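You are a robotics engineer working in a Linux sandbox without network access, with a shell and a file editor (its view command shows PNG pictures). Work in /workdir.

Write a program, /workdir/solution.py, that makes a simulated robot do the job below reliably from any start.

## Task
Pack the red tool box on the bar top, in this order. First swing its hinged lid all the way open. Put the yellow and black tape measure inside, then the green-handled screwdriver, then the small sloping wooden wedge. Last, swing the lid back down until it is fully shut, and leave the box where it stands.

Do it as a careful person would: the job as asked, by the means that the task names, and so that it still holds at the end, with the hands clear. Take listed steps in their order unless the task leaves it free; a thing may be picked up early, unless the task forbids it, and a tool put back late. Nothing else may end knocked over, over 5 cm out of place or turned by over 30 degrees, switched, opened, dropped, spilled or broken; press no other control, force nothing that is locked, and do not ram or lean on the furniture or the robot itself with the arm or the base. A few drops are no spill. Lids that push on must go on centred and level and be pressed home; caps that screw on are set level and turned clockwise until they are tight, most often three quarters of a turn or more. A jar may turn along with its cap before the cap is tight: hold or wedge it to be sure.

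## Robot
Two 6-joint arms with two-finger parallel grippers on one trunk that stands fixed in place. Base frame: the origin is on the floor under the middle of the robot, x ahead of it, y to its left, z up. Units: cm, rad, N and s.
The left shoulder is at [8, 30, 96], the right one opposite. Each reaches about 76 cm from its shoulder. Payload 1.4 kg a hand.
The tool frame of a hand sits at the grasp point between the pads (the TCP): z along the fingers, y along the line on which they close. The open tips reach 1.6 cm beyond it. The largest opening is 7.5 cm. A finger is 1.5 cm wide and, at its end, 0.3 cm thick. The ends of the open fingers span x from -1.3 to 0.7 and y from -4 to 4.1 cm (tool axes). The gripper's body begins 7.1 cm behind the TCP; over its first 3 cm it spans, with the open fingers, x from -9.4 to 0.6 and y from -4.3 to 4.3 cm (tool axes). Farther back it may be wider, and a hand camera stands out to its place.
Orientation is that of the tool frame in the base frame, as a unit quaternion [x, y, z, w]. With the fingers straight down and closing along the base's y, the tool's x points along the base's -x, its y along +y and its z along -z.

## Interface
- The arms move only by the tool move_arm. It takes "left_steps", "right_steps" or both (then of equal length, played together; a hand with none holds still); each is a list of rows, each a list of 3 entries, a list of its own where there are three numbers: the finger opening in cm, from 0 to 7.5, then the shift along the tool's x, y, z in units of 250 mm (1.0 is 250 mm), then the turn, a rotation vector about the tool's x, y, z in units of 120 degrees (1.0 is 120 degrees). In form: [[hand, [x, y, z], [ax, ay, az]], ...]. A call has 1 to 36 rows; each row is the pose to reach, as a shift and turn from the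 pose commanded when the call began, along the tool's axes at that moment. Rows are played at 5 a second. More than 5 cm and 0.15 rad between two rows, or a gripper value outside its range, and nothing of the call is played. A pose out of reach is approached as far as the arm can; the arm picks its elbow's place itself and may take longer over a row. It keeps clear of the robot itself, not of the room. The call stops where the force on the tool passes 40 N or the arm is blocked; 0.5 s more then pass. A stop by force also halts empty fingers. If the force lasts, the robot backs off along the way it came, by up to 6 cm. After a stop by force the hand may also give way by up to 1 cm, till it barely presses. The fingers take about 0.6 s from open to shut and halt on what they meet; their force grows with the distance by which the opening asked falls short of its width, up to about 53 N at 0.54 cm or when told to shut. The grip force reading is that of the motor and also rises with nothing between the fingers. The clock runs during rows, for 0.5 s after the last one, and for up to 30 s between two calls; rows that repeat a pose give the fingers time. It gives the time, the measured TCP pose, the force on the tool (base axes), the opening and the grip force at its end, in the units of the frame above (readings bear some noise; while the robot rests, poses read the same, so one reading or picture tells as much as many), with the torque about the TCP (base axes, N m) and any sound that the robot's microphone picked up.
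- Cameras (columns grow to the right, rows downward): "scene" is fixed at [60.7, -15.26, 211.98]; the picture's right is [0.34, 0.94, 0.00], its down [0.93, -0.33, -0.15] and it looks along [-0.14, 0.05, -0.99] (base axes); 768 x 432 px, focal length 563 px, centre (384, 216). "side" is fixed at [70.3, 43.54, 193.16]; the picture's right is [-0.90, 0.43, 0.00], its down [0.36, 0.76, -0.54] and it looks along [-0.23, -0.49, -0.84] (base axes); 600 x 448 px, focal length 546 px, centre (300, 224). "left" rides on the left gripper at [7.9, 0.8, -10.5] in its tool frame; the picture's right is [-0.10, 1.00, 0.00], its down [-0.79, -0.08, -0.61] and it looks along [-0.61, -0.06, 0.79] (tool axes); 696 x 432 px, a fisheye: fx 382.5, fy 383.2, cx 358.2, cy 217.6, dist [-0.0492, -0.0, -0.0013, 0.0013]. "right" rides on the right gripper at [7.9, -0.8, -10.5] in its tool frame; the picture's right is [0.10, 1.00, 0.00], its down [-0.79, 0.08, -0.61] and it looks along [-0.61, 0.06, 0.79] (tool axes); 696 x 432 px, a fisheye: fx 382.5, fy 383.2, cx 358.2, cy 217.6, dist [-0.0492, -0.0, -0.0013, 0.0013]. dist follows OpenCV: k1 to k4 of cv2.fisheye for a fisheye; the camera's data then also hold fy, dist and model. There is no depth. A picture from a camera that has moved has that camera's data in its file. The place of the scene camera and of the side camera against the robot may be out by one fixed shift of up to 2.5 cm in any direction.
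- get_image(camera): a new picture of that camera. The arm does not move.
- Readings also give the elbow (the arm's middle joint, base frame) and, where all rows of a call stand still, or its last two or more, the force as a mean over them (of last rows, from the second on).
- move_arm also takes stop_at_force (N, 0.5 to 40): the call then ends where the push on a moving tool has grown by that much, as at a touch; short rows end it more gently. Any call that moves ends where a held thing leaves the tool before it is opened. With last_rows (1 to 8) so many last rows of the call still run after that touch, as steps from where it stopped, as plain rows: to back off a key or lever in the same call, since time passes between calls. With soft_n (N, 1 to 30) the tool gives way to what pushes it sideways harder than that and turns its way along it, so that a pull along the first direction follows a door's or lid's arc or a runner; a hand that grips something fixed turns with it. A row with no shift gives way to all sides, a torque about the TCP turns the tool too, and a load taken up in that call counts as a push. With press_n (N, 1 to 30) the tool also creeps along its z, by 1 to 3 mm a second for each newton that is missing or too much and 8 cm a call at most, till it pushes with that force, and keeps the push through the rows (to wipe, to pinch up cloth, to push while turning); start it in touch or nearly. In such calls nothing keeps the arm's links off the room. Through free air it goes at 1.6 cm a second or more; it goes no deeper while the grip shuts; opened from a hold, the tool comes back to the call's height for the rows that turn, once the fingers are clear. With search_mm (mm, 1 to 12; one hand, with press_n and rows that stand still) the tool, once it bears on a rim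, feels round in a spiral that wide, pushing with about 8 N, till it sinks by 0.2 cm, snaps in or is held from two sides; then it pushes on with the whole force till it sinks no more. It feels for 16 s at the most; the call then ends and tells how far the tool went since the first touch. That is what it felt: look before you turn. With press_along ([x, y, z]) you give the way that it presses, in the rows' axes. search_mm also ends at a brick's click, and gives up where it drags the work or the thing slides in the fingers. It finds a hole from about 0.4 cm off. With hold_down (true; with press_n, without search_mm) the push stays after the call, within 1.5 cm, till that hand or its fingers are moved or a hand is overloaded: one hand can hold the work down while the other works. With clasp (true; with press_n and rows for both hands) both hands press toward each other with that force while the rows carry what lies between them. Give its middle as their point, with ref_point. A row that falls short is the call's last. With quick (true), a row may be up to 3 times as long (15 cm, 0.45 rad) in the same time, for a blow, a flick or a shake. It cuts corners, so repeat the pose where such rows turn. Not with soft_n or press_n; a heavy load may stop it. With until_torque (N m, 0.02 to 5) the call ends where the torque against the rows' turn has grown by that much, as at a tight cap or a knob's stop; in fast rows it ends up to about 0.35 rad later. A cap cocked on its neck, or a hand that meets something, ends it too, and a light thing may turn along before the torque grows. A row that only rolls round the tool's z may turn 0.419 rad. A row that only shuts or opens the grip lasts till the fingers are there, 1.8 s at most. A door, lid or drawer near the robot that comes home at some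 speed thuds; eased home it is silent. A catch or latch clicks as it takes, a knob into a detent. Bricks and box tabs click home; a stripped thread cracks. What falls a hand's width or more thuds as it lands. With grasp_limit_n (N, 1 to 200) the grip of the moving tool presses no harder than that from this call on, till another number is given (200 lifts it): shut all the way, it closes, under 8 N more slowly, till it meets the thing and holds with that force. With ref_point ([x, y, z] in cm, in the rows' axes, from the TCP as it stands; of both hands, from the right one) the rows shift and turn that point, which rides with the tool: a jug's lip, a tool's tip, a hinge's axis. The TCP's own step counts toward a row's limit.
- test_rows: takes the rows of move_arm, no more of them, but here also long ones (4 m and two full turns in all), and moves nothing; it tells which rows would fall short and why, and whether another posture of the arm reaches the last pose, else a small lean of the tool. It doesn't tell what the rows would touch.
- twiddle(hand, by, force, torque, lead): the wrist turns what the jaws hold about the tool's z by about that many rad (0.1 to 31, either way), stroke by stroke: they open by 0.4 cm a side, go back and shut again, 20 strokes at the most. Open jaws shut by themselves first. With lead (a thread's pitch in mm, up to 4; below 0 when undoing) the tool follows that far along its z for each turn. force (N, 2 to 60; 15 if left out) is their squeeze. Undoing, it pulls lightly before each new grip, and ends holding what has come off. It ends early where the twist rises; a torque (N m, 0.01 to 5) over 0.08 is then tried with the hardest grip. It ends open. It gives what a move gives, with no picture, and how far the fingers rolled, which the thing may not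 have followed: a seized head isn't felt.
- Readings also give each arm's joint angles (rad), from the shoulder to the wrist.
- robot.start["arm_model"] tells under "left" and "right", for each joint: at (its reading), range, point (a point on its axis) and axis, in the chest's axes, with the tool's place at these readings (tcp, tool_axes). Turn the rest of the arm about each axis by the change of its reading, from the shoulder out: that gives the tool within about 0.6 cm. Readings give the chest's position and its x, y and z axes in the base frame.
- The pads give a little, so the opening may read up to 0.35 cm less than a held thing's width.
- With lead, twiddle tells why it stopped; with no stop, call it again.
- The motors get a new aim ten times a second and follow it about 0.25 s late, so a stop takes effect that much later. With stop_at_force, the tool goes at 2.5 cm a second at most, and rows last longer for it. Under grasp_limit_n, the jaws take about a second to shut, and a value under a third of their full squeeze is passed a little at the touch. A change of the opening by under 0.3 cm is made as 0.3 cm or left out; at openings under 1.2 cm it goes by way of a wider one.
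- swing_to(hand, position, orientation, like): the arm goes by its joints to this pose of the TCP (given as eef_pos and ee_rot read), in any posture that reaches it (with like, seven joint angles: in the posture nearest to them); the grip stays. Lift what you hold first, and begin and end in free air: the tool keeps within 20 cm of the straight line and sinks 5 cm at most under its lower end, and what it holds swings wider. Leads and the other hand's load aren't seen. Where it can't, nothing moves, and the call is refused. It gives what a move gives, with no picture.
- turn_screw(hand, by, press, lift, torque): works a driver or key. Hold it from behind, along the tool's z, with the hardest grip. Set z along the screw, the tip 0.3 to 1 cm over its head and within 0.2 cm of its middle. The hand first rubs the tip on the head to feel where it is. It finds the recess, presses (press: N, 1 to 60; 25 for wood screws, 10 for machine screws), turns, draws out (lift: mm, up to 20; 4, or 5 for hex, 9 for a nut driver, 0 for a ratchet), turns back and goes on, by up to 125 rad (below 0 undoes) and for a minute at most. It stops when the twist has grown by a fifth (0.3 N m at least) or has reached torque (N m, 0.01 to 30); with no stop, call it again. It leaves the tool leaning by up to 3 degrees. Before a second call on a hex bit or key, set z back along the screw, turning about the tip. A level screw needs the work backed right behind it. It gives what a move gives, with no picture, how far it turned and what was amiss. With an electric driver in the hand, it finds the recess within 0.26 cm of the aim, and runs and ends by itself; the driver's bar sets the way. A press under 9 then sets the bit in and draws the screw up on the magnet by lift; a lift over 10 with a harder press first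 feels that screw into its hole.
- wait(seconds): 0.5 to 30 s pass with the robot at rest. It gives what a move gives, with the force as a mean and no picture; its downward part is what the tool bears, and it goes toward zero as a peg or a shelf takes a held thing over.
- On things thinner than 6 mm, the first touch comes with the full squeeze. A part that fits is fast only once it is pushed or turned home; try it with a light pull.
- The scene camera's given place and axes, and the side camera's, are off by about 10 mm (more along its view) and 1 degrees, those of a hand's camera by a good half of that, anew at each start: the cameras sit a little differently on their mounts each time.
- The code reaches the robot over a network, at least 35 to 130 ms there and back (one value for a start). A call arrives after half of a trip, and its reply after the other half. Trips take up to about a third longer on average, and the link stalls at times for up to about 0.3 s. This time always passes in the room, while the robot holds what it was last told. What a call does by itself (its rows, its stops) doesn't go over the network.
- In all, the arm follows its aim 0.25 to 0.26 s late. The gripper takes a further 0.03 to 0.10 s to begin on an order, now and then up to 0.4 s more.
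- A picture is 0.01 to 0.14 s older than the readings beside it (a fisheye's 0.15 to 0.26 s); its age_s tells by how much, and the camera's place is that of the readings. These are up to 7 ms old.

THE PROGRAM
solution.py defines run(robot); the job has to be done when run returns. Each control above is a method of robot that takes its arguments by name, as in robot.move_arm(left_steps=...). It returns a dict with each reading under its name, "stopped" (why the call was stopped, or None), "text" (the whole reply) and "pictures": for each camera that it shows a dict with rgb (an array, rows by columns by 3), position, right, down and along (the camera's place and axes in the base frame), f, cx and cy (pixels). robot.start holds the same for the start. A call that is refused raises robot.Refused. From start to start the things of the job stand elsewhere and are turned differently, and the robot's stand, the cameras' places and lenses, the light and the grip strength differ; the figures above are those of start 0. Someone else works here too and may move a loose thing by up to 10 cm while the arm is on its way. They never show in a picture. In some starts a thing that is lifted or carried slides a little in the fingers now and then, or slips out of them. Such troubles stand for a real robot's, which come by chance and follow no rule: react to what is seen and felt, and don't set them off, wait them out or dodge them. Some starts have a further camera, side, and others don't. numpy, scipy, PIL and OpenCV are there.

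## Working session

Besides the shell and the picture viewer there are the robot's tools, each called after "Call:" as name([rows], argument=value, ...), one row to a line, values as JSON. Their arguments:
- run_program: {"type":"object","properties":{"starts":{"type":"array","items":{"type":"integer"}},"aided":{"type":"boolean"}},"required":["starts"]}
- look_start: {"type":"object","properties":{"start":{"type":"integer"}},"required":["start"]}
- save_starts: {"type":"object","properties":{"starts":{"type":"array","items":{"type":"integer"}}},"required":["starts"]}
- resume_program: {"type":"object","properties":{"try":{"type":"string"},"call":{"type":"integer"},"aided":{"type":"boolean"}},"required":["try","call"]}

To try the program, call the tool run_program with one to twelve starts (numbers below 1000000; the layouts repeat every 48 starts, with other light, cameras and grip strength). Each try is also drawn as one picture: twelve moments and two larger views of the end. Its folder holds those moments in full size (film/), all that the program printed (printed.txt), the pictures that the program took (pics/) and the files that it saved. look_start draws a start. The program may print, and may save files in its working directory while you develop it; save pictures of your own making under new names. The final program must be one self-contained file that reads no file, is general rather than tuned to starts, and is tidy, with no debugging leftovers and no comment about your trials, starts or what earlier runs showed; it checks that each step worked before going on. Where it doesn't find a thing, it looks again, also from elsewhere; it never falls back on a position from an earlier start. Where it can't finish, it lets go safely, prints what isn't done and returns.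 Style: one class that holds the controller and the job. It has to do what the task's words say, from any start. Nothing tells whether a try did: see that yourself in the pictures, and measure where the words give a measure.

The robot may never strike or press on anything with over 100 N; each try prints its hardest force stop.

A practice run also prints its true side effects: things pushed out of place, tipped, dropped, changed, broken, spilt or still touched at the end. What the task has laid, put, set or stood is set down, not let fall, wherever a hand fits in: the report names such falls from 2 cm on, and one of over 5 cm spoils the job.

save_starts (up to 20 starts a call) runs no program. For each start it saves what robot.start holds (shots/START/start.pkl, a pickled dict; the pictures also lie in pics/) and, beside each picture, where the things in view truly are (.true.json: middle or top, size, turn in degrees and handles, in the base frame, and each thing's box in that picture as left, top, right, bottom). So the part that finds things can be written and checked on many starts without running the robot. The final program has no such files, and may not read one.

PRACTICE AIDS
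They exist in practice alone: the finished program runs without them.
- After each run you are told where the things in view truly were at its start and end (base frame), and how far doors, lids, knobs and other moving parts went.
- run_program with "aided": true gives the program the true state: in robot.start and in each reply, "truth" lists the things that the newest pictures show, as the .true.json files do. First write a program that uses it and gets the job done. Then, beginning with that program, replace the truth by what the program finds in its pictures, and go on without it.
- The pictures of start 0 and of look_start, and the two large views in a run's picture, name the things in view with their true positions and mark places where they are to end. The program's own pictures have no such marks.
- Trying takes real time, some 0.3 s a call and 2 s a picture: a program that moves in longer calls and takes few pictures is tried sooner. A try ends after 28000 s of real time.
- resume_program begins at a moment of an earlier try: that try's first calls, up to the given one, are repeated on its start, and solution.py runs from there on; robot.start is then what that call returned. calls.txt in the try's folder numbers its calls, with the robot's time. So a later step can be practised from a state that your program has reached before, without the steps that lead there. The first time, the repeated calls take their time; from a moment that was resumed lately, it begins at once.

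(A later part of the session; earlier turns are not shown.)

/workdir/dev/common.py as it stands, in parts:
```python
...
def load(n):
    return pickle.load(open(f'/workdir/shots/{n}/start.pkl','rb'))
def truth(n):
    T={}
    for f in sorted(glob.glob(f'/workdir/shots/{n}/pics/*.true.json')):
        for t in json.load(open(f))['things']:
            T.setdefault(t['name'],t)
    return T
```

```bash
cd /workdir; ls; ls dev runs; wc -l dev/*.py; cat dev/lib0.py
```

```text
dev
pics
runs
shots
solution.py
start0
dev:
boxfit.pkl
c.jpg
common.py
e1.py
e2.py
e3.py
e4.py
e5.py
fd_left.npy
fd_right.npy
fitbox.py
kin0.py
lib0.py
list.py
list2.py
m_scene0.jpg
m_scene1.jpg
m_scene2.jpg
m_scene3.jpg
m_side0.jpg
m_side1.jpg
m_side2.jpg
m_side3.jpg
mos.py
showres.py
tips.py
vis0.py

runs:
004_start1
005_start1
006_start1
007_start1
008_start1
009_start10
009_start5
010_start10
010_start14
010_start2
    9 dev/common.py
   25 dev/e1.py
   16 dev/e2.py
   43 dev/e3.py
   23 dev/e4.py
   41 dev/e5.py
   79 dev/fitbox.py
   16 dev/kin0.py
  123 dev/lib0.py
   15 dev/list.py
   11 dev/list2.py
   12 dev/mos.py
   13 dev/showres.py
   28 dev/tips.py
   96 dev/vis0.py
  550 total
import numpy as np, json, pickle
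from scipy.spatial.transform import Rotation as Rot, Slerp
np.set_printoptions(precision=2,suppress=True,linewidth=160)
SG={'left':-1,'right':1}
LO=np.array([-2.583,-1.536,0.035,-1.536,0.035,-2.059]);HI=np.array([3.019,2.059,3.054,1.536,3.107,2.059])
def unit(v):
    v=np.asarray(v,float);return v/np.linalg.norm(v)
def pose(p,R):
    T=np.eye(4);T[:3,:3]=R;T[:3,3]=p;return T
def Rz(a): return Rot.from_rotvec([0,0,a]).as_matrix()
def Ry(a): return Rot.from_rotvec([0,a,0]).as_matrix()
def Rx(a): return Rot.from_rotvec([a,0,0]).as_matrix()
DOWN=np.diag([-1.,1,-1])
def ori(yaw,tilt,roll=0):
    "degrees; tilt from straight down toward heading yaw"
    return Rz(np.radians(yaw))@Ry(-np.radians(tilt))@DOWN@Rz(np.radians(roll))
R0=np.array([[0,0,1.],[0,1,0],[-1,0,0]])
def fk(h,q):
    s=SG[h];q=np.asarray(q)
    if len(q)==7:q=q[[0,1,3,4,5,6]]
    R=Rz(s*q[0]);p=np.array([6,-30*s,96.])+R@[2,0,0];pts=[p]
    R=R@Ry(q[1]);p=p+R@[0,0,26.4];pts.append(p)
    R=R@Ry(q[2]-np.pi/2);p=p+R@[24.5,0,6];pts.append(p)
    R=R@Ry(q[3]);p=p+R@[7.4,0,0];pts.append(p)
    R=R@Rz(-s*(q[4]-np.pi/2))@Rx(s*q[5]);p=p+R@[16.63,0,-4.4]
    return pose(p,R@R0),pts
def ik(h,T):
    s=SG[h];R=T[:3,:3];W=T[:3,3]-16.63*R[:,2]-4.4*R[:,0]-[6,-30*s,96]
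    yaw=np.arctan2(W[1],W[0]);M=Rz(-yaw)@R@R0.T
    z=M[:,0];wy=np.arcsin(np.clip(z[1],-1,1));ph=np.arctan2(-z[2],z[0])
    N=Rz(-wy)@Ry(-ph)@M;roll=np.arctan2(N[2,1],N[1,1])
    r=np.hypot(W[0],W[1])-2-7.4*np.cos(ph);u=W[2]+7.4*np.sin(ph)
    a,b=26.4,np.hypot(24.5,6);d=np.hypot(r,u)
    c=(d*d-a*a-b*b)/(2*a*b)
    if abs(c)>1: return None
    e=np.arccos(c)
    q2=np.arctan2(r,u)-np.arctan2(b*np.sin(e),a+b*np.cos(e))
    q4=e+np.arctan2(6,24.5)
    q5=ph-q2-(q4-np.pi/2)
    return np.array([s*yaw,q2,q4,q5,np.pi/2-s*wy,s*roll])
def ok(h,T,m=0.03):
    q=ik(h,T);return q is not None and (q>LO+m).all() and (q<HI-m).all()
class X:
    def __init__(s,robot):
        s.r=robot;s.last=robot.start
        s.cmd={h:s.meas(h) for h in SG};s.grip={h:7.5 for h in SG}
        s.truth={t['name']:t for t in robot.start.get('truth',[])}
        s.n=0
    def meas(s,h):
        return pose(s.last[h+'_eef_pos'],Rot.from_quat(s.last[h+'_ee_rot']).as_matrix())
    def rep(s,h,tag=''):
        open('qlog.txt','a').write(json.dumps([h,tag,ik(h,s.cmd[h]).tolist(),s.q(h).tolist(),s.last['stopped']])+chr(10))
        if not tag:return
        m=s.meas(h);c=s.cmd[h]
        print(tag,h,'t',s.last['clock'],'pos',m[:3,3],'err',m[:3,3]-c[:3,3],'rot',np.degrees(Rot.from_matrix(m[:3,:3]@c[:3,:3].T).as_rotvec()),'F',s.last[h+'_wrist_force'],'w',s.last[h+'_gripper_width'],s.last[h+'_grip_force'],'stop',s.last['stopped'],'q',np.array(s.last[h+'_joint angles'])[[0,1,3,4,5,6]],flush=True)
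    def path(s,T0,Ts,step=3.,rs=0.12):
        out=[]
        for T in Ts:
            rv=Rot.from_matrix(T0[:3,:3].T@T[:3,:3]).as_rotvec()
            n=int(max(1,np.ceil(np.linalg.norm(T[:3,3]-T0[:3,3])/step),np.ceil(np.linalg.norm(rv)/rs)))
            for i in range(1,n+1):
                out.append(pose(T0[:3,3]+(T[:3,3]-T0[:3,3])*i/n,T0[:3,:3]@Rot.from_rotvec(rv*i/n).as_matrix()))
            T0=T
        return out
    def move(s,h,Ts,g=None,step=3.,rs=0.12,hold=0,tag='',**kw):
        if isinstance(Ts,np.ndarray) and Ts.ndim==2:Ts=[Ts]
        if g is not None:s.grip[h]=g
        P=s.path(s.cmd[h],Ts,step,rs);P+=[P[-1]]*hold
        bad=[i for i,T in enumerate(P) if not ok(h,T,0)]
        if bad:print('  own ik bad rows',bad,len(P))
        for k in range(0,len(P),36):
            inv=np.linalg.inv(s.cmd[h]);rows=[]
            for T in P[k:k+36]:
                D=inv@T
                rows.append([float(s.grip[h]),(D[:3,3]/25).tolist(),(Rot.from_matrix(D[:3,:3]).as_rotvec()/np.radians(120)).tolist()])
            s.last=s.r.move_arm(**{h+'_steps':rows},**kw)
            s.cmd[h]=P[k:k+36][-1]
            if s.last['stopped']:
                s.rep(h,tag);s.cmd[h]=s.meas(h);return False
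        s.rep(h,tag);return True
    def pic(s,cam):
        r=s.r.get_image(camera=cam)
        for t in r.get('truth',[]):s.truth[t['name']]=t
        s.n+=1
        pickle.dump({**s.last,**r},open('p%03d_%s.pkl'%(s.n,cam),'wb'))
        return r['pictures'][cam]
    def lid(s):
        s.pic('scene');print('   LID',s.truth['tool box lid']['now'],'box',s.truth['tool box']['centre'],s.truth['tool box']['yaw'])
    def boxframe(s):
        b=s.truth['tool box'];a=np.radians(b['yaw']+180)
        return pose([b['centre'][0],b['centre'][1],89.5],Rz(a))
    def jmove(s,h,T,g=None,tag='',**kw):
        q0=ik(h,s.cmd[h]);q1=ik(h,T) if np.ndim(T)==2 else np.array(T)
        assert (q1>LO).all() and (q1<HI).all(),q1
        n=int(max(1,np.abs(q1-q0).max()/0.09,np.linalg.norm(fk(h,q1)[0][:3,3]-s.cmd[h][:3,3])/3))+1
        return s.move(h,[fk(h,q0+(q1-q0)*i/n)[0] for i in range(1,n+1)],g=g,step=4.9,rs=.145,tag=tag,**kw)
    def up(s):
        for h in SG:
            T=s.cmd[h].copy()
            if T[2,3]<100:
                T[2,3]=98;s.move(h,T)
            s.jmove(h,pose([36,-32*SG[h],118],ori(0,45)))
    def lidT(s,ang):
        B=s.boxframe()
        return B@pose([0,-10.6,12.4],Rx(np.radians(ang)))@pose([0,10.6,-12.4],np.eye(3))@np.linalg.inv(B)
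    def q(s,h): return np.array(s.last[h+'_joint angles'])[[0,1,3,4,5,6]]
    def sync(s,h,T=None):
        T=s.meas(h) if T is None else T
        s.last=s.r.swing_to(hand=h,position=T[:3,3].tolist(),orientation=Rot.from_matrix(T[:3,:3]).as_quat().tolist(),like=s.last[h+'_joint angles'])
        s.cmd[h]=T.copy();s.rep(h,'')
    def go(s,h,Ts,bias,tag='',**kw):
        "cartesian path with joint bias"
        if isinstance(Ts,np.ndarray) and Ts.ndim==2:Ts=[Ts]
        r=s.move(h,[fk(h,ik(h,T)+bias)[0] for T in Ts],tag=tag,**kw)
        e=ik(h,Ts[-1])-s.q(h)
        print('     des err',s.meas(h)[:3,3]-Ts[-1][:3,3],'qerr*100',e*100,'cmd-meas',(e+bias)*100, [ (k,v) for k,v in s.last.items() if 'sound' in k or 'hear' in k])
        return e
    def find(s,h,p,roll=0,t0=0):
        yaw=np.degrees(np.arctan2(p[1]+30*SG[h],p[0]-6))
        for t in range(t0,100,3):
            T=pose(p,ori(yaw,t,roll))
            if ok(h,T,.12):return T
        return None
```

```bash
cd /workdir/dev; cat common.py vis0.py fitbox.py tips.py e3.py
```

```text
import pickle, json, glob, numpy as np, os
def load(n):
    return pickle.load(open(f'/workdir/shots/{n}/start.pkl','rb'))
def truth(n):
    T={}
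    for f in sorted(glob.glob(f'/workdir/shots/{n}/pics/*.true.json')):
        for t in json.load(open(f))['things']:
            T.setdefault(t['name'],t)
    return T
import numpy as np, cv2, pickle, glob, json
from scipy.spatial import ConvexHull
from scipy.optimize import least_squares
from lib0 import *
from common import *
def campose(p): 
    R=np.array([p['right'],p['down'],p['along']],float).T
    U,_,V=np.linalg.svd(R);return pose(p['position'],U@V)
def rays(p,uv):
    uv=np.asarray(uv,float).reshape(-1,2)
    x=(uv[:,0]+.5-p['cx'])/p['f'];y=(uv[:,1]+.5-p['cy'])/p.get('fy',p['f'])
    if p.get('model')=='fisheye':
        r=np.maximum(np.hypot(x,y),1e-9);t=r.copy();k=p['dist']
        for _ in range(8): t=r/(1+k[0]*t**2+k[1]*t**4+k[2]*t**6+k[3]*t**8)
        return np.c_[x/r*np.sin(t),y/r*np.sin(t),np.cos(t)]
    d=np.c_[x,y,np.ones(len(x))];return d/np.linalg.norm(d,axis=1)[:,None]
def proj(p,X):
    X=np.asarray(X,float).reshape(-1,3)
    if p.get('model')=='fisheye':
        r=np.maximum(np.hypot(X[:,0],X[:,1]),1e-9);t=np.minimum(np.arctan2(r,X[:,2]),1.7);k=p['dist']
        s=t*(1+k[0]*t**2+k[1]*t**4+k[2]*t**6+k[3]*t**8)/r
    else: s=1/np.maximum(X[:,2],1e-3)
    return np.c_[X[:,0]*s*p['f']+p['cx']-.5,X[:,1]*s*p.get('fy',p['f'])+p['cy']-.5]
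def app(T,X): return np.asarray(X,float)@T[:3,:3].T+T[:3,3]
def toolpose(r,h): return pose(r[h+'_eef_pos'],Rot.from_quat(r[h+'_ee_rot']).as_matrix())
def vec2T(v): return pose(v[:3],Rot.from_rotvec(v[3:6]).as_matrix())
def T2vec(T): return np.r_[T[:3,3],Rot.from_matrix(T[:3,:3]).as_rotvec()]
class Solid:
    def __init__(s,pts):
        H=ConvexHull(pts,qhull_options='QJ Pp');s.v=np.asarray(pts,float);s.eq=H.equations
        E=[(i,j,*np.delete(H.simplices[i],k)) for i,nb in enumerate(H.neighbors) for k,j in enumerate(nb) if i<j]
        s.E=np.array(E);s.mid=s.v[H.vertices].mean(0)
    def planes(s,c):
        f=s.eq[:,:3]@c+s.eq[:,3]>0
        E=s.E[f[s.E[:,0]]!=f[s.E[:,1]]]
        A=s.v[E[:,2]]-c;B=s.v[E[:,3]]-c
        m=np.cross(A,B);m/=np.linalg.norm(m,axis=1)[:,None]+1e-12
        return m*-np.sign(m@(s.mid-c))[:,None],E[:,2:]
    def dist(s,T,d,nrm=None):
        "T camera in solid frame"
        m,_=s.planes(T[:3,3])
        if not len(m): return np.zeros(len(d))
        m=m@T[:3,:3];D=d@m.T
        if nrm is not None: D=np.where(nrm@m.T>0.5,D,-1)
        return D.max(1)
def ring(a,b,r,z,n=5):
    t=np.linspace(0,np.pi/2,n);q=np.c_[a-r+r*np.cos(t),b-r+r*np.sin(t)]
    q=np.vstack([q*[i,j] for i in(1,-1) for j in (1,-1)]);return np.c_[q,np.full(len(q),z)]
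def outline(p,mask,bad=None,n=250):
    "boundary rays + outward normals"
    m=cv2.GaussianBlur(mask.astype('f4'),(0,0),2.0)
    cs,_=cv2.findContours(mask.astype('u1'),cv2.RETR_EXTERNAL,cv2.CHAIN_APPROX_NONE)
    if not cs: return np.zeros((0,3)),np.zeros((0,3)),np.zeros((0,2))
    c=np.vstack([k[:,0] for k in cs]);H,W=mask.shape
    k=(c[:,0]>2)&(c[:,0]<W-3)&(c[:,1]>2)&(c[:,1]<H-3)
    if bad is not None:k&=~bad[c[:,1],c[:,0]]
    c=c[k];c=c[::max(1,len(c)//n)]
    g=-np.c_[m[c[:,1],c[:,0]+1]-m[c[:,1],c[:,0]-1],m[c[:,1]+1,c[:,0]]-m[c[:,1]-1,c[:,0]]]
    g/=np.linalg.norm(g,axis=1)[:,None]+1e-9
    uv=c+0.45*g
    d=rays(p,uv);t=rays(p,uv+np.c_[-g[:,1],g[:,0]])-d;nr=np.cross(t,d);nr/=np.linalg.norm(nr,axis=1)[:,None]+1e-12
    nr*=np.sign(np.sum(nr*(rays(p,uv+g)-d),1))[:,None]
    return d,nr,uv
def draw(im,p,solid,T,col):
    m,E=solid.planes(T[:3,3]);inv=np.linalg.inv(T)
    for a,b in E:
        X=app(inv,np.linspace(solid.v[a],solid.v[b],12))
        k=im.shape[1]/p['rgb'].shape[1]
        cv2.polylines(im,[(((proj(p,X)+.5)*k-.5)*16).astype('i4')],False,col,1,cv2.LINE_AA,4)
def redmask(rgb):
    f=cv2.GaussianBlur(rgb.astype('f4'),(0,0),0.8);r,g,b=f[...,0],f[...,1],f[...,2]
    return (r>1.55*g+8)&(r>1.3*b+5)&(g<b+0.3*(r-b))
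def redness(rgb):
    f=cv2.GaussianBlur(rgb.astype('f4'),(0,0),0.8);r,g,b=f[...,0],f[...,1],f[...,2]
    return (r-g-1.5*np.maximum(g-b,0)-0.5*np.maximum(b-g-15,0))/(r+g+40)
def redmask(rgb): return redness(rgb)>0.12
def outline(p,mask,bad=None,n=250):
    "boundary rays + outward normals, moved to the strongest colour edge"
    m=cv2.GaussianBlur(mask.astype('f4'),(0,0),2.0)
    cs,_=cv2.findContours(mask.astype('u1'),cv2.RETR_EXTERNAL,cv2.CHAIN_APPROX_NONE)
    if not cs: return np.zeros((0,3)),np.zeros((0,3)),np.zeros((0,2))
    c=np.vstack([k[:,0] for k in cs]);H,W=mask.shape
    k=(c[:,0]>4)&(c[:,0]<W-5)&(c[:,1]>4)&(c[:,1]<H-5)
    if bad is not None:k&=~bad[c[:,1],c[:,0]]
    c=c[k];c=c[::max(1,len(c)//n)]
    if not len(c): return np.zeros((0,3)),np.zeros((0,3)),np.zeros((0,2))
    g=-np.c_[m[c[:,1],c[:,0]+1]-m[c[:,1],c[:,0]-1],m[c[:,1]+1,c[:,0]]-m[c[:,1]-1,c[:,0]]]
    g/=np.linalg.norm(g,axis=1)[:,None]+1e-9
    s=np.arange(-3,3.6,.5);P=(c[:,None]+g[:,None]*s[None,:,None]).astype('f4')
    f=cv2.GaussianBlur(p['rgb'].astype('f4'),(0,0),0.7)
    pr=cv2.remap(f,P[...,0],P[...,1],cv2.INTER_LINEAR)
    G=np.linalg.norm(pr[:,2:]-pr[:,:-2],axis=2);G=np.maximum(G-.6*G.max(1)[:,None],0)+1e-9
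    uv=c+g*((G@s[1:-1])/G.sum(1))[:,None]
    d=rays(p,uv);t=rays(p,uv+np.c_[-g[:,1],g[:,0]])-d;nr=np.cross(t,d);nr/=np.linalg.norm(nr,axis=1)[:,None]+1e-12
    nr*=np.sign(np.sum(nr*(rays(p,uv+g)-d),1))[:,None]
    return d,nr,uv
from vis0 import *
from PIL import Image
def lidpts(s):
    a,b,rc,w0,w1,eh,ev,tp=s
    P=[ring(a,b,rc,w0)]
    for t in np.linspace(0,np.pi/2,5):
        i=tp+eh*(1-np.cos(t));P.append(ring(a-i,b-i,max(rc-i*.6,.2),w1-ev+ev*np.sin(t)))
    return np.vstack(P)
def bodypts(s):
    a,b,rc,ta,tb=s
    return np.vstack([ring(a,b,rc,12.3),ring(a-ta,b-tb,rc,.5),ring(a-ta-.4,b-tb-.4,rc-.4,0)])
def fingermask(run,h):
    f=[g for g in sorted(glob.glob(run+'/p*_%s.pkl'%h))][1]
    p=pickle.load(open(f,'rb'))['pictures'][h]
    m=(p['rgb'].max(2)<90)&(cv2.dilate((np.load('fd_%s.npy'%h)>.85).astype('u1'),np.ones((45,45)))>0)
    m[395:]=1
    return cv2.dilate(m.astype('u1'),np.ones((11,11)))>0
def views():
  V=[]
  for run in sorted(glob.glob('/workdir/runs/010_*')):
    n=int(run.split('start')[1]);b=truth(n)['tool box'];B=pose([*b['centre'][:2],89.5],Rz(np.radians(30)))
    FM={h:fingermask(run,h) for h in SG}
    for f in sorted(glob.glob(run+'/p*.pkl')):
        r=pickle.load(open(f,'rb'));h=f.split('_')[-1][:-4];p=r['pictures'][h]
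        if r[h+'_gripper_width']<7: continue
        p['_dead']=dead=rays(p,np.mgrid[:696,:432].T.reshape(-1,2))[:,2].reshape(432,696)<np.cos(1.03)
        bad=FM[h]|dead
        red=redmask(p['rgb'])
        k,lab,st,_=cv2.connectedComponentsWithStats(red.astype('u1'))
        red=np.isin(lab,[i for i in range(1,k) if st[i,4]>600])
        if red.sum()<12000: continue
        d,nr,uv=outline(p,red,bad,200)
        dark=(cv2.GaussianBlur(p['rgb'].max(2),(0,0),.8)<95)&~red
        dark=cv2.morphologyEx(dark.astype('u1'),cv2.MORPH_OPEN,np.ones((5,5)))
        k,lab=cv2.connectedComponents(dark);near=cv2.dilate(red.astype('u1'),np.ones((9,9)))>0
        dark=np.isin(lab,np.unique(lab[near&(dark>0)]))&(dark>0)
        d2,nr2,uv2=outline(p,dark|red,bad|near,150)
        V.append(dict(f=f,n=n,h=h,p=p,B=B,C=campose(p),tool=toolpose(r,h),q=r[h+'_joint angles'],o=(d,nr,uv),o2=(d2,nr2,uv2),dv=np.zeros(6)))
  return V
def res(v,L,Bd,dv):
    T=np.linalg.inv(v['B'])@v['C']@vec2T(dv)
    return np.r_[L.dist(T,*v['o'][:2]),Bd.dist(T,*v['o2'][:2])]*382
def rob(r,s): return np.sign(r)*s*np.sqrt(np.log1p((r/s)**2))
def fitview(v,L,Bd,scales):
    for s in scales:
        v['dv']=least_squares(lambda x:np.r_[rob(res(v,L,Bd,x),s)*.3/s,x/[1,1,1,.08,.08,.08]],v['dv'],x_scale=[1,1,1,.03,.03,.03],max_nfev=15,diff_step=None).x
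if __name__=='__main__':
    V=views();print(len(V))
    ls=np.array([20,10.4,1.8,12.4,17.8,1.5,1.5,.3]);bs=np.array([20,10.4,1.8,.8,.8])
    L,Bd=Solid(lidpts(ls)),Solid(bodypts(bs))
    for v in V: fitview(v,L,Bd,(20,6,2))
    for it in range(10):
        # joint Gauss-Newton, views eliminated
        x0=np.r_[ls,bs];free=[1,2,3,4,5,6,7,8,9,10,11,12];eps=.02
        mods=[]
        for j in free:
            x=x0.copy();x[j]+=eps;mods.append((Solid(lidpts(x[:8])),Solid(bodypts(x[8:]))))
        Hs=np.eye(len(free))*1.;g=np.zeros(len(free))
        for v in V:
            r=res(v,L,Bd,v['dv']);w=1/(1+(r/1.5)**2)
            Js=np.array([(res(v,*m,v['dv'])-r)/eps for m in mods]).T
            Jv=np.array([(res(v,L,Bd,v['dv']+np.eye(6)[j]*1e-4)-r)/1e-4 for j in range(6)]).T
            w*=(np.abs(Js).max(1)<100)
            A=Jv.T@(Jv*w[:,None])+np.diag(1/np.array([1,1,1,.08,.08,.08])**2);Bm=Js.T@(Jv*w[:,None])
            Hs+=Js.T@(Js*w[:,None])-Bm@np.linalg.solve(A,Bm.T);g+=Js.T@(w*r)-Bm@np.linalg.solve(A,Jv.T@(w*r))
        x0[free]-=np.clip(np.linalg.solve(Hs,g),-.5,.5);ls,bs=x0[:8],x0[8:]
        L,Bd=Solid(lidpts(ls)),Solid(bodypts(bs))
        for v in V: fitview(v,L,Bd,(2,))
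        print(ls,bs,np.median(np.concatenate([np.abs(res(v,L,Bd,v['dv'])) for v in V])))
    pickle.dump((V,ls,bs),open('boxfit.pkl','wb'))
    for v in V:
        E=np.linalg.inv(v['tool'])@v['C']@vec2T(v['dv'])@np.linalg.inv(np.linalg.inv(v['tool'])@v['C'])
        e=T2vec(E);r=np.abs(res(v,L,Bd,v['dv']))
        if len(v['o2'][0])>80: print(v['n'],v['h'][0],'tool-frame err',e[:3].round(1),np.degrees(e[3:]).round(1),'world',(v['tool'][:3,:3]@e[:3]).round(1),(v['tool'][:3,:3]@np.degrees(e[3:])).round(1),'in %.2f'%(r<2).mean())
    ims=[]
    for v in V[2::len(V)//9][:9]:
        im=v['p']['rgb'].copy();T=np.linalg.inv(v['B'])@v['C']@vec2T(v['dv'])
        draw(im,v['p'],L,T,(0,255,255));draw(im,v['p'],Bd,T,(0,255,0));ims.append(im)
    Image.fromarray(np.vstack([np.hstack(ims[i:i+3]) for i in (0,3,6)])).save('c.jpg',quality=88)
from vis0 import *
def tips(p,guess,need=60):
    g=cv2.GaussianBlur(p['rgb'].astype('f4').mean(2),(0,0),.7);out=[]
    for (u,v),side in zip(guess,(1,-1)):
        u,v=int(u),int(v);W=g[v-45:v+60,u-45:u+45]
        lo=np.percentile(W[-15:],10);hi=np.percentile(W[:60],60)
        th=(lo+hi)/2
        big=cv2.resize(W,None,fx=4,fy=4,interpolation=cv2.INTER_LINEAR)<th
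        k,lab,st,_=cv2.connectedComponentsWithStats(big.astype('u1'))
        cnt=np.bincount(lab[-1],minlength=k);cnt[0]=0;i=cnt.argmax();m=lab==i;top=st[i,1]
        if hi-lo<need or top<4 or top>330 or m[top+30:top+80].sum(1).max()>130 or m[top+30:top+80].sum(1).min()<15: out.append([np.nan]*2);continue
        rows=np.arange(top+24,top+64);e=np.array([np.flatnonzero(m[r])[-1]+1 if side>0 else np.flatnonzero(m[r])[0] for r in rows])
        out.append([u-45+e.mean()/4-.5,v-45+top/4-.5])
    return np.array(out)
G={'left':[(257,187),(460,168)],'right':[(252,168),(458,187)]}
if __name__=='__main__':
  for h in SG:
    A=[]
    for n in range(48):
        s=load(n);A.append(tips(s['pictures'][h],G[h]))
    for run in sorted(glob.glob('/workdir/runs/010_*')):
        f=sorted(glob.glob(run+'/p*_%s.pkl'%h))[1];A.append(tips(pickle.load(open(f,'rb'))['pictures'][h],G[h]));print(A[-1].ravel())
    A=np.array(A);m=np.nanmean(A,0);print(h,np.isfinite(A[:,:,0]).sum(0),m.ravel(),np.nanstd(A,0).ravel())
    M=np.mean([np.linalg.inv(toolpose(load(n),h))@campose(load(n)['pictures'][h]) for n in range(48)],0);p=s['pictures'][h]
    print('nominal',proj(p,app(np.linalg.inv(M),[[0.7,-3.75,1.6],[0.7,3.75,1.6],[0,-3.75,1.6],[0,3.75,1.6],[-.5,-3.75,1.6],[-.5,3.75,1.6]])).ravel())
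    d=rays(p,m)@M[:3,:3].T
    print([M[:3,3]+d[i]*(y-M[1,3])/d[i,1] for i,y in enumerate((-3.75,3.75))])
    print(np.round(M,4))
def run(robot):
    x=X(robot);B=x.boxframe();x.up()
    for h in SG: x.sync(h,pose([36,-32*SG[h],118],ori(0,45)))
    print(x.last['text'])
    R=ori(-55,88,90)
    low=np.sign(-R[2,1])
    def at(p,R): return pose((B@[*p,1])[:3]-R@[0,low*3.75,1.6],R)
    def cage(a,u,gap=0.,r=16.):
        # tool z along u, x toward the hinge, y = -normal or +normal
        L=B@pose([0,-10.6,12.4],Rx(np.radians(a)))
        Rt=np.array([[0,-1,0],[0,0,-1],[1,0,0.]]).T
        return L@pose([u,r,3.75-gap],Rt)
    x.jmove('right',cage(10,-28,.6),tag='rpre');x.pic('right')
    x.jmove('left',at([0,16,12.2],R),tag='pre')
    x.move('left',at([0,12.5,12.2],R),tag='near')
    x.move('left',at([0,10.5,12.2],R),step=.4,tag='touch')
    x.move('left',at([0,10.3,22],R),step=1,hold=2,tag='lift');x.lid();x.pic('right');x.pic('left')
    a=x.truth['tool box lid']['now']
    b=np.zeros(6)
    b+=x.go('right',cage(a,-24,.8),b,tag='r1');x.pic('right')
    b+=x.go('right',cage(a,-18,.8),b,tag='r2',step=1.5);x.pic('right');x.lid()
    b=np.zeros(6);b[3]=-0.1
    x.go('right',cage(a+3,-18),b,tag='r3',step=1.5);x.lid()
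    x.move('left',at([0,10.6,16],R),step=1,tag='ldown');x.lid()
    x.move('left',at([0,17,16],R),tag='lback');x.lid()
    x.jmove('left',pose([36,32,118],ori(0,45)),tag='home')
    a0=a+3
    for a in (20,35,50,65,80,95,105):
        b+=0.7*x.go('right',[cage(t,-18) for t in np.linspace(a0,a,5)[1:]],b,tag='arc%d'%a);a0=a;x.lid()
        if a in (35,65,105):x.pic('right');x.pic('side')
    x.go('right',cage(105,-18,-.5),b*0,tag='free');x.lid()
    x.go('right',cage(105,-27,-.5),b*0,tag='out');x.lid();x.pic('right');x.pic('side')
    x.jmove('left',pose([45,8,120],ori(-30,45)),tag='look');x.pic('left');x.pic('side');x.pic('right')
    x.jmove('left',pose([36,32,118],ori(0,45)),tag='home')
    b*=0
    x.go('right',cage(105,-18,-.5),b,tag='in');x.lid()
    a0=105
    for a in (90,75,60,45,30,15,8,4):
        b+=0.7*x.go('right',[cage(t,-18) for t in np.linspace(a0,a,5)[1:]],b,tag='arc%d'%a);a0=a;x.lid()
    x.pic('right')
    b+=0.7*x.go('right',cage(3,-20),b,tag='w1',step=.7);x.lid()
    x.go('right',cage(2,-23),b,tag='w2',step=.7);x.lid()
    x.go('right',cage(2,-28),b*0,tag='w3');x.lid();x.pic('right');print(x.last['text'])
```

View /workdir/start0/pics/000_scene.png

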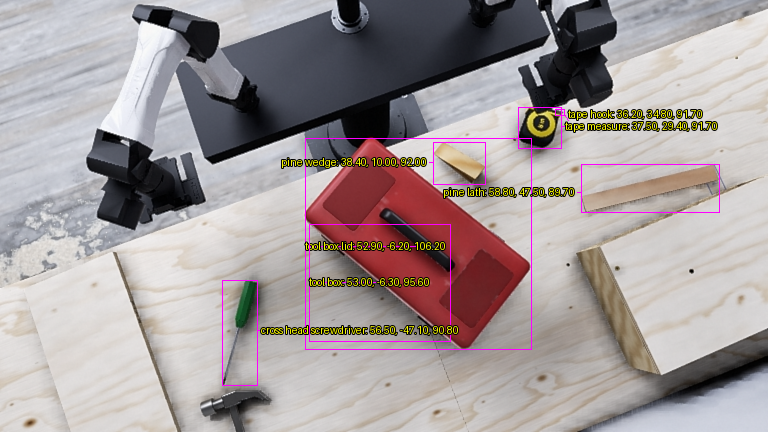

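View /workdir/start0/pics/000_side.png

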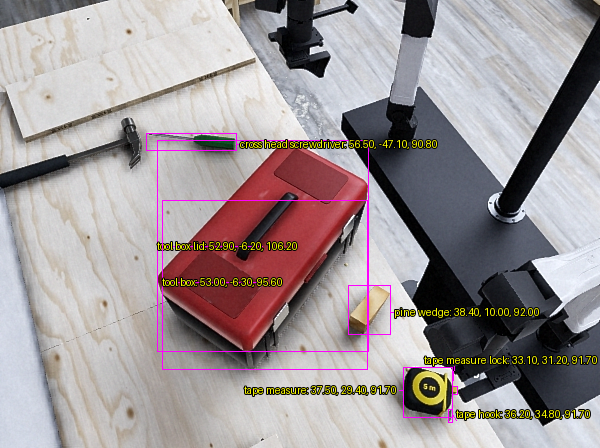

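```bash
cd /workdir/dev; cat list.py list2.py; python3 - <<'E'
from common import *
for n in range(48):
    T=truth(n)
    def f(k):
        for nm in T:
            if k in nm:
                t=T[nm];c=t.get('centre') or t.get('top');return '%5.1f %5.1f %4.0f'%(c[0],c[1],t.get('yaw',0))
        return '   -     -    - '
    s=load(n)
    print('%2d'%n,'box',f('tool box')[:11],'| tape',f('tape'),'| sd',f('screw'),'| ham',f('hammer'),'| cam',np.round(s['pictures']['scene']['position']).astype(int))
print(json.dumps(truth(0),indent=0)[:2500].replace('\n',''))
E
```

```text
from common import *
names=set()
for n in range(48):
    s=load(n);T=truth(n)
    names|=set(T)
    b=T['tool box'];l=T['tool box lid']
    def f(k):
        t=T.get(k)
        if t is None: return 'none'
        return '%5.1f %5.1f %5.1f y%4d'%(*t['centre'],t['yaw'])
    print(n,'box',f('tool box'),'|tape',f('tape measure'),'|sd',f('cross head screwdriver'),'|wedge',f('pine wedge'), list(s['pictures']) if 'pictures' in s else [k for k in ('scene','side') if k in s])
print(names)
for n in range(48):
    s=load(n);T=truth(n)
    print(n,[T[k].get('size') for k in ('tool box','tape measure','cross head screwdriver','pine wedge') if k in T], T['tool box']['foot_top_z'], s['left_eef_pos'], s['right_eef_pos'], s['chest position'], s['scene']['position'],s['scene']['rgb'].shape, s['scene']['f'])
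from common import *
np.set_printoptions(precision=2,suppress=True)
for n in range(48):
    s=load(n);T=truth(n);P=s['pictures']
    print(n,s['left_eef_pos'], s['right_eef_pos'], s['chest position'], s['chest axes'][0], P['scene']['position'],P['scene']['along'],P['scene']['rgb'].shape, P['scene']['f'],'|',P['side']['position'],P['side']['f'])
print(set(str([truth(n)[k].get('size') for k in ('tool box','tape measure','cross head screwdriver','pine wedge')]) for n in range(48)))
print(set(str(truth(n)['tool box']['foot_top_z']) for n in range(48)))
for n in range(48):
    T=truth(n)
    for k in ('plywood offcut','pine lath'):
        if k in T: print(n,k,T[k]['centre'],T[k]['size'],T[k]['yaw'],T[k]['foot_top_z'])
 0 box  52.9  -6.2 | tape  37.5  29.4  143 | sd  56.5 -47.1  -34 | ham    -     -    -  | cam [ 61 -15 212]
 1 box  62.9   1.9 | tape  58.8  28.7 -101 | sd  55.5 -27.8  -24 | ham    -     -    -  | cam [ 61  -6 204]
 2 box  52.9  -3.0 | tape  56.5  26.1  -69 | sd  42.3 -38.0 -161 | ham    -     -    -  | cam [ 52 -20 206]
 3 box  67.9 -10.8 | tape  55.5  28.8  142 | sd  73.2 -41.3   -3 | ham    -     -    -  | cam [ 75  -9 207]
 4 box  62.9   1.0 | tape  43.9  28.7   49 | sd  49.1 -37.3  -18 | ham    -     -    -  | cam [ 20  -8 199]
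 5 box  62.9  -0.1 | tape  53.3  43.0  -18 | sd  55.3 -39.8  -24 | ham    -     -    -  | cam [ 38  35 202]
 6 box  57.9   1.6 | tape  61.8  30.3   25 | sd  52.5 -30.2   31 | ham    -     -    -  | cam [ 61  -3 202]
 7 box  57.9  -1.0 | tape  57.5  36.1 -130 | sd  52.0 -49.2  -24 | ham    -     -    -  | cam [ 69  81 151]
 8 box  57.9  -2.2 | tape  41.3  27.0  111 | sd  61.2 -43.5  -40 | ham    -     -    -  | cam [ 22 -26 207]
 9 box  62.9  -6.3 | tape  43.8  26.2   93 | sd  44.3 -47.9  -91 | ham    -     -    -  | cam [ 36  73 148]
10 box  57.9  10.9 | tape  46.6  51.2  144 | sd  48.9 -25.7  146 | ham    -     -    -  | cam [  7 129 143]
11 box  57.9  -7.8 | tape  50.5  31.8   75 | sd  49.8 -39.2  127 | ham    -     -    -  | cam [ 70   0 205]
12 box  57.9  -7.8 | tape  45.1  28.2   73 | sd  57.5 -49.4  -60 | ham    -     -    -  | cam [ 83  69 151]
13 box  62.9   4.2 | tape  45.1  43.3   38 | sd  57.3 -31.0  105 | ham    -     -    -  | cam [ 62   8 208]
14 box  67.9  -9.8 | tape  52.0  28.7 -176 | sd  54.6 -44.6  164 | ham    -     -    -  | cam [ 83  17 205]
15 box  67.9  -4.7 | tape  63.7  34.3 -108 | sd  73.5 -38.4   11 | ham    -     -    -  | cam [ 71  -8 207]
16 box  57.9   7.4 | tape  47.4  40.8 -162 | sd  48.1 -25.5 -130 | ham    -     -    -  | cam [ 85  10 200]
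17 box  64.5   2.1 | tape  49.8  32.5   38 | sd  50.8 -31.6 -108 | ham    -     -    -  | cam [ 42   4 204]
18 box  52.9   2.6 | tape  54.0  32.5   53 | sd  45.2 -33.2 -126 | ham    -     -    -  | cam [ 75  10 204]
19 box  57.9   0.5 | tape  48.6  43.4  152 | sd  51.2 -44.9  -44 | ham    -     -    -  | cam [ 80 154 183]
20 box  57.9  -8.0 | tape  40.0  30.4   46 | sd  54.1 -38.6    3 | ham    -     -    -  | cam [ 56  38 202]
21 box  57.9   7.1 | tape  49.0  37.9  -15 | sd  42.4 -23.9  134 | ham    -     -    -  | cam [ 26 -12 200]
22 box  62.9  -1.9 | tape  55.5  35.3  -94 | sd  50.6 -36.9  -84 | ham    -     -    -  | cam [-10 101 139]
23 box  57.9  13.4 | tape  53.9  47.6  -40 | sd  56.7 -23.0   42 | ham    -     -    -  | cam [-37 144 163]
24 box  57.9   7.5 | tape  39.7  46.7 -107 | sd  44.8 -37.6  -56 | ham    -     -    -  | cam [ 57   2 212]
25 box  67.9  -9.2 | tape  55.0  26.4  -85 | sd  55.2 -41.0  -27 | ham    -     -    -  | cam [ 53 -14 207]
26 box  67.9  -8.1 | tape  51.2  31.4 -107 | sd  75.7 -38.2  -33 | ham    -     -    -  | cam [ 96  75 153]
27 box  62.9  -3.8 | tape  66.6  30.2 -105 | sd  60.0 -34.3   44 | ham    -     -    -  | cam [-52 106 178]
28 box  62.9  -2.1 | tape  55.2  37.5   -8 | sd  42.8 -40.2  -95 | ham    -     -    -  | cam [ 11 108 162]
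29 box  62.9  -2.1 | tape  63.5  34.7  121 | sd  45.2 -44.2 -103 | ham    -     -    -  | cam [ 12 108 158]
30 box  57.9   5.8 | tape  53.3  33.1  -57 | sd  51.4 -30.5  -90 | ham    -     -    -  | cam [ 69  22 200]
31 box  52.9  -4.3 | tape  57.5  25.5   26 | sd  47.8 -40.9   47 | ham    -     -    -  | cam [-28  83 151]
32 box  57.9  14.2 | tape  46.2  48.4   56 | sd  70.5 -17.9  -10 | ham    -     -    -  | cam [ 40  24 210]
33 box  52.9   2.7 | tape  46.0  41.2 -163 | sd  45.0 -28.7  -76 | ham    -     -    -  | cam [ 55  27 207]
34 box  62.9  -1.0 | tape  53.7  26.4 -132 | sd  60.5 -39.6  -44 | ham    -     -    -  | cam [ 48  -6 210]
35 box  57.9   7.1 | tape  45.9  45.7  131 | sd  49.1 -26.9  126 | ham    -     -    -  | cam [ -9 115 143]
36 box  57.9  10.5 | tape  53.1  38.4   22 | sd  50.8 -33.8    7 | ham    -     -    -  | cam [ 26  86 144]
37 box  59.5   2.1 | tape  59.4  38.3    5 | sd  62.8 -39.0  -37 | ham    -     -    -  | cam [ 88  80 147]
38 box  67.9 -11.5 | tape  54.5  22.7 -151 | sd  57.9 -41.3  -34 | ham    -     -    -  | cam [ 59 -16 208]
39 box  62.9  14.3 | tape  57.3  46.8 -120 | sd  55.4 -13.6   18 | ham    -     -    -  | cam [-10  80 133]
40 box  62.9  17.9 | tape  47.9  55.9  169 | sd  68.0 -15.4   -8 | ham    -     -    -  | cam [ 17  24 207]
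41 box  62.9  15.3 | tape  49.4  43.8  -53 | sd  50.4 -29.9 -134 | ham    -     -    -  | cam [ 19 117 163]
42 box  62.9  19.6 | tape  59.8  59.6  -69 | sd  47.0 -13.8   61 | ham    -     -    -  | cam [-15  83 147]
43 box  57.9   5.2 | tape  50.0  36.6 -137 | sd  51.3 -30.2  -65 | ham    -     -    -  | cam [ 86  76 149]
44 box  57.9   9.0 | tape  58.3  43.3 -173 | sd  62.7 -33.9  -56 | ham    -     -    -  | cam [ 86  85 148]
45 box  67.9  -3.5 | tape  58.7  29.5  109 | sd  60.3 -42.1 -124 | ham    -     -    -  | cam [ 71 -11 209]
46 box  67.9  -9.7 | tape  56.5  28.5  101 | sd  56.3 -39.4 -175 | ham    -     -    -  | cam [  0  92 165]
47 box  52.9   5.1 | tape  51.7  34.9   23 | sd  49.8 -39.2 -115 | ham    -     -    -  | cam [ 64  81 147]
{"tool box lid": {"name": "tool box lid","centre": [52.9,-6.2,106.2],"handles": [[47.6,3.0,102.5]],"moves": "turns","axis": [0.87,0.5,0.0],"pivot": [58.3,-15.5,101.9],"now": -0.0,"shut_open": [0.0,105.0],"box": [-46,275,230,501]},"tape measure": {"name": "tape measure","centre": [37.5,29.4,91.7],"size": [8.2,7.2,4.4],"yaw": 143.0,"tilt": 0,"foot_top_z": [89.5,93.9],"box": [292,117,432,248]},"tool box": {"name": "tool box","centre": [53.0,-6.3,95.6],"size": [40.0,20.8,12.3],"yaw": -150.0,"tilt": 0,"foot_top_z": [89.5,101.8],"box": [-48,182,182,419]},"cross head screwdriver": {"name": "cross head screwdriver","centre": [56.5,-47.1,90.8],"size": [22.0,2.6,2.6],"yaw": -34.0,"tilt": 0,"foot_top_z": [89.5,92.0]},"pine wedge": {"name": "pine wedge","centre": [38.4,10.0,92.0],"size": [11.0,3.6,5.0],"yaw": 30.0,"tilt": 0,"foot_top_z": [89.5,94.5],"box": [92,158,200,298]},"tape measure lock": {"name": "tape measure lock","centre": [33.1,31.2,91.7],"handles": [[33.0,31.3,91.7]],"moves": "slides","axis": [0.6,0.8,0.0],"now": 0.0,"shut_open":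 [0.0,1.3],"box": [365,108,390,135]},"tape hook": {"name": "tape hook","centre": [36.2,34.8,91.7],"handles": [[36.4,35.0,91.7]],"moves": "slides","axis": [-0.8,0.6,0.0],"now": -0.0,"shut_open": [0.0,60.0],"box": [421,141,450,169]},"cooler door lock": {"name": "cooler door lock","centre": [30.1,-52.0,85.1],"handles": [[29.5,-52.0,85.1]],"moves": "turns","axis": [1.0,0.0,0.0],"pivot": [30.5,-52.0,85.1],"now": 0.0,"shut_open": [90.0,0.0]},"dishwasher start button": {"name": "dishwasher start button","centre": [30.0,38.0,81.9],"handles": [[29.9,38.0,81.9]],"moves": "slides","axis": [1.0,0.0,0.0],"now": -0.0,"shut_open": [0.0,0.2],"box": [432,23,455,32]},"cancel button": {"name": "cancel button","centre": [30.0,47.5,81.5],"handles": [[29.9,47.5,81.5]],"moves": "slides","axis": [1.0,0.0,0.0],"now": -0.0,"shut_open": [0.0,0.2],"box": [530,19,555,31]},"rinse program button": {"name": "rinse program button","centre": [30.0,52.5,81.5],"handles": [[29.9,52.5,81.5]],"moves": "slides","axis": [1.0,0.0,0.0],"now": -0.0,"shut_open": [0.0,0.2],"box": [574,22,595,33]},"rapid program button": {"name": "rapid program button","centr
```

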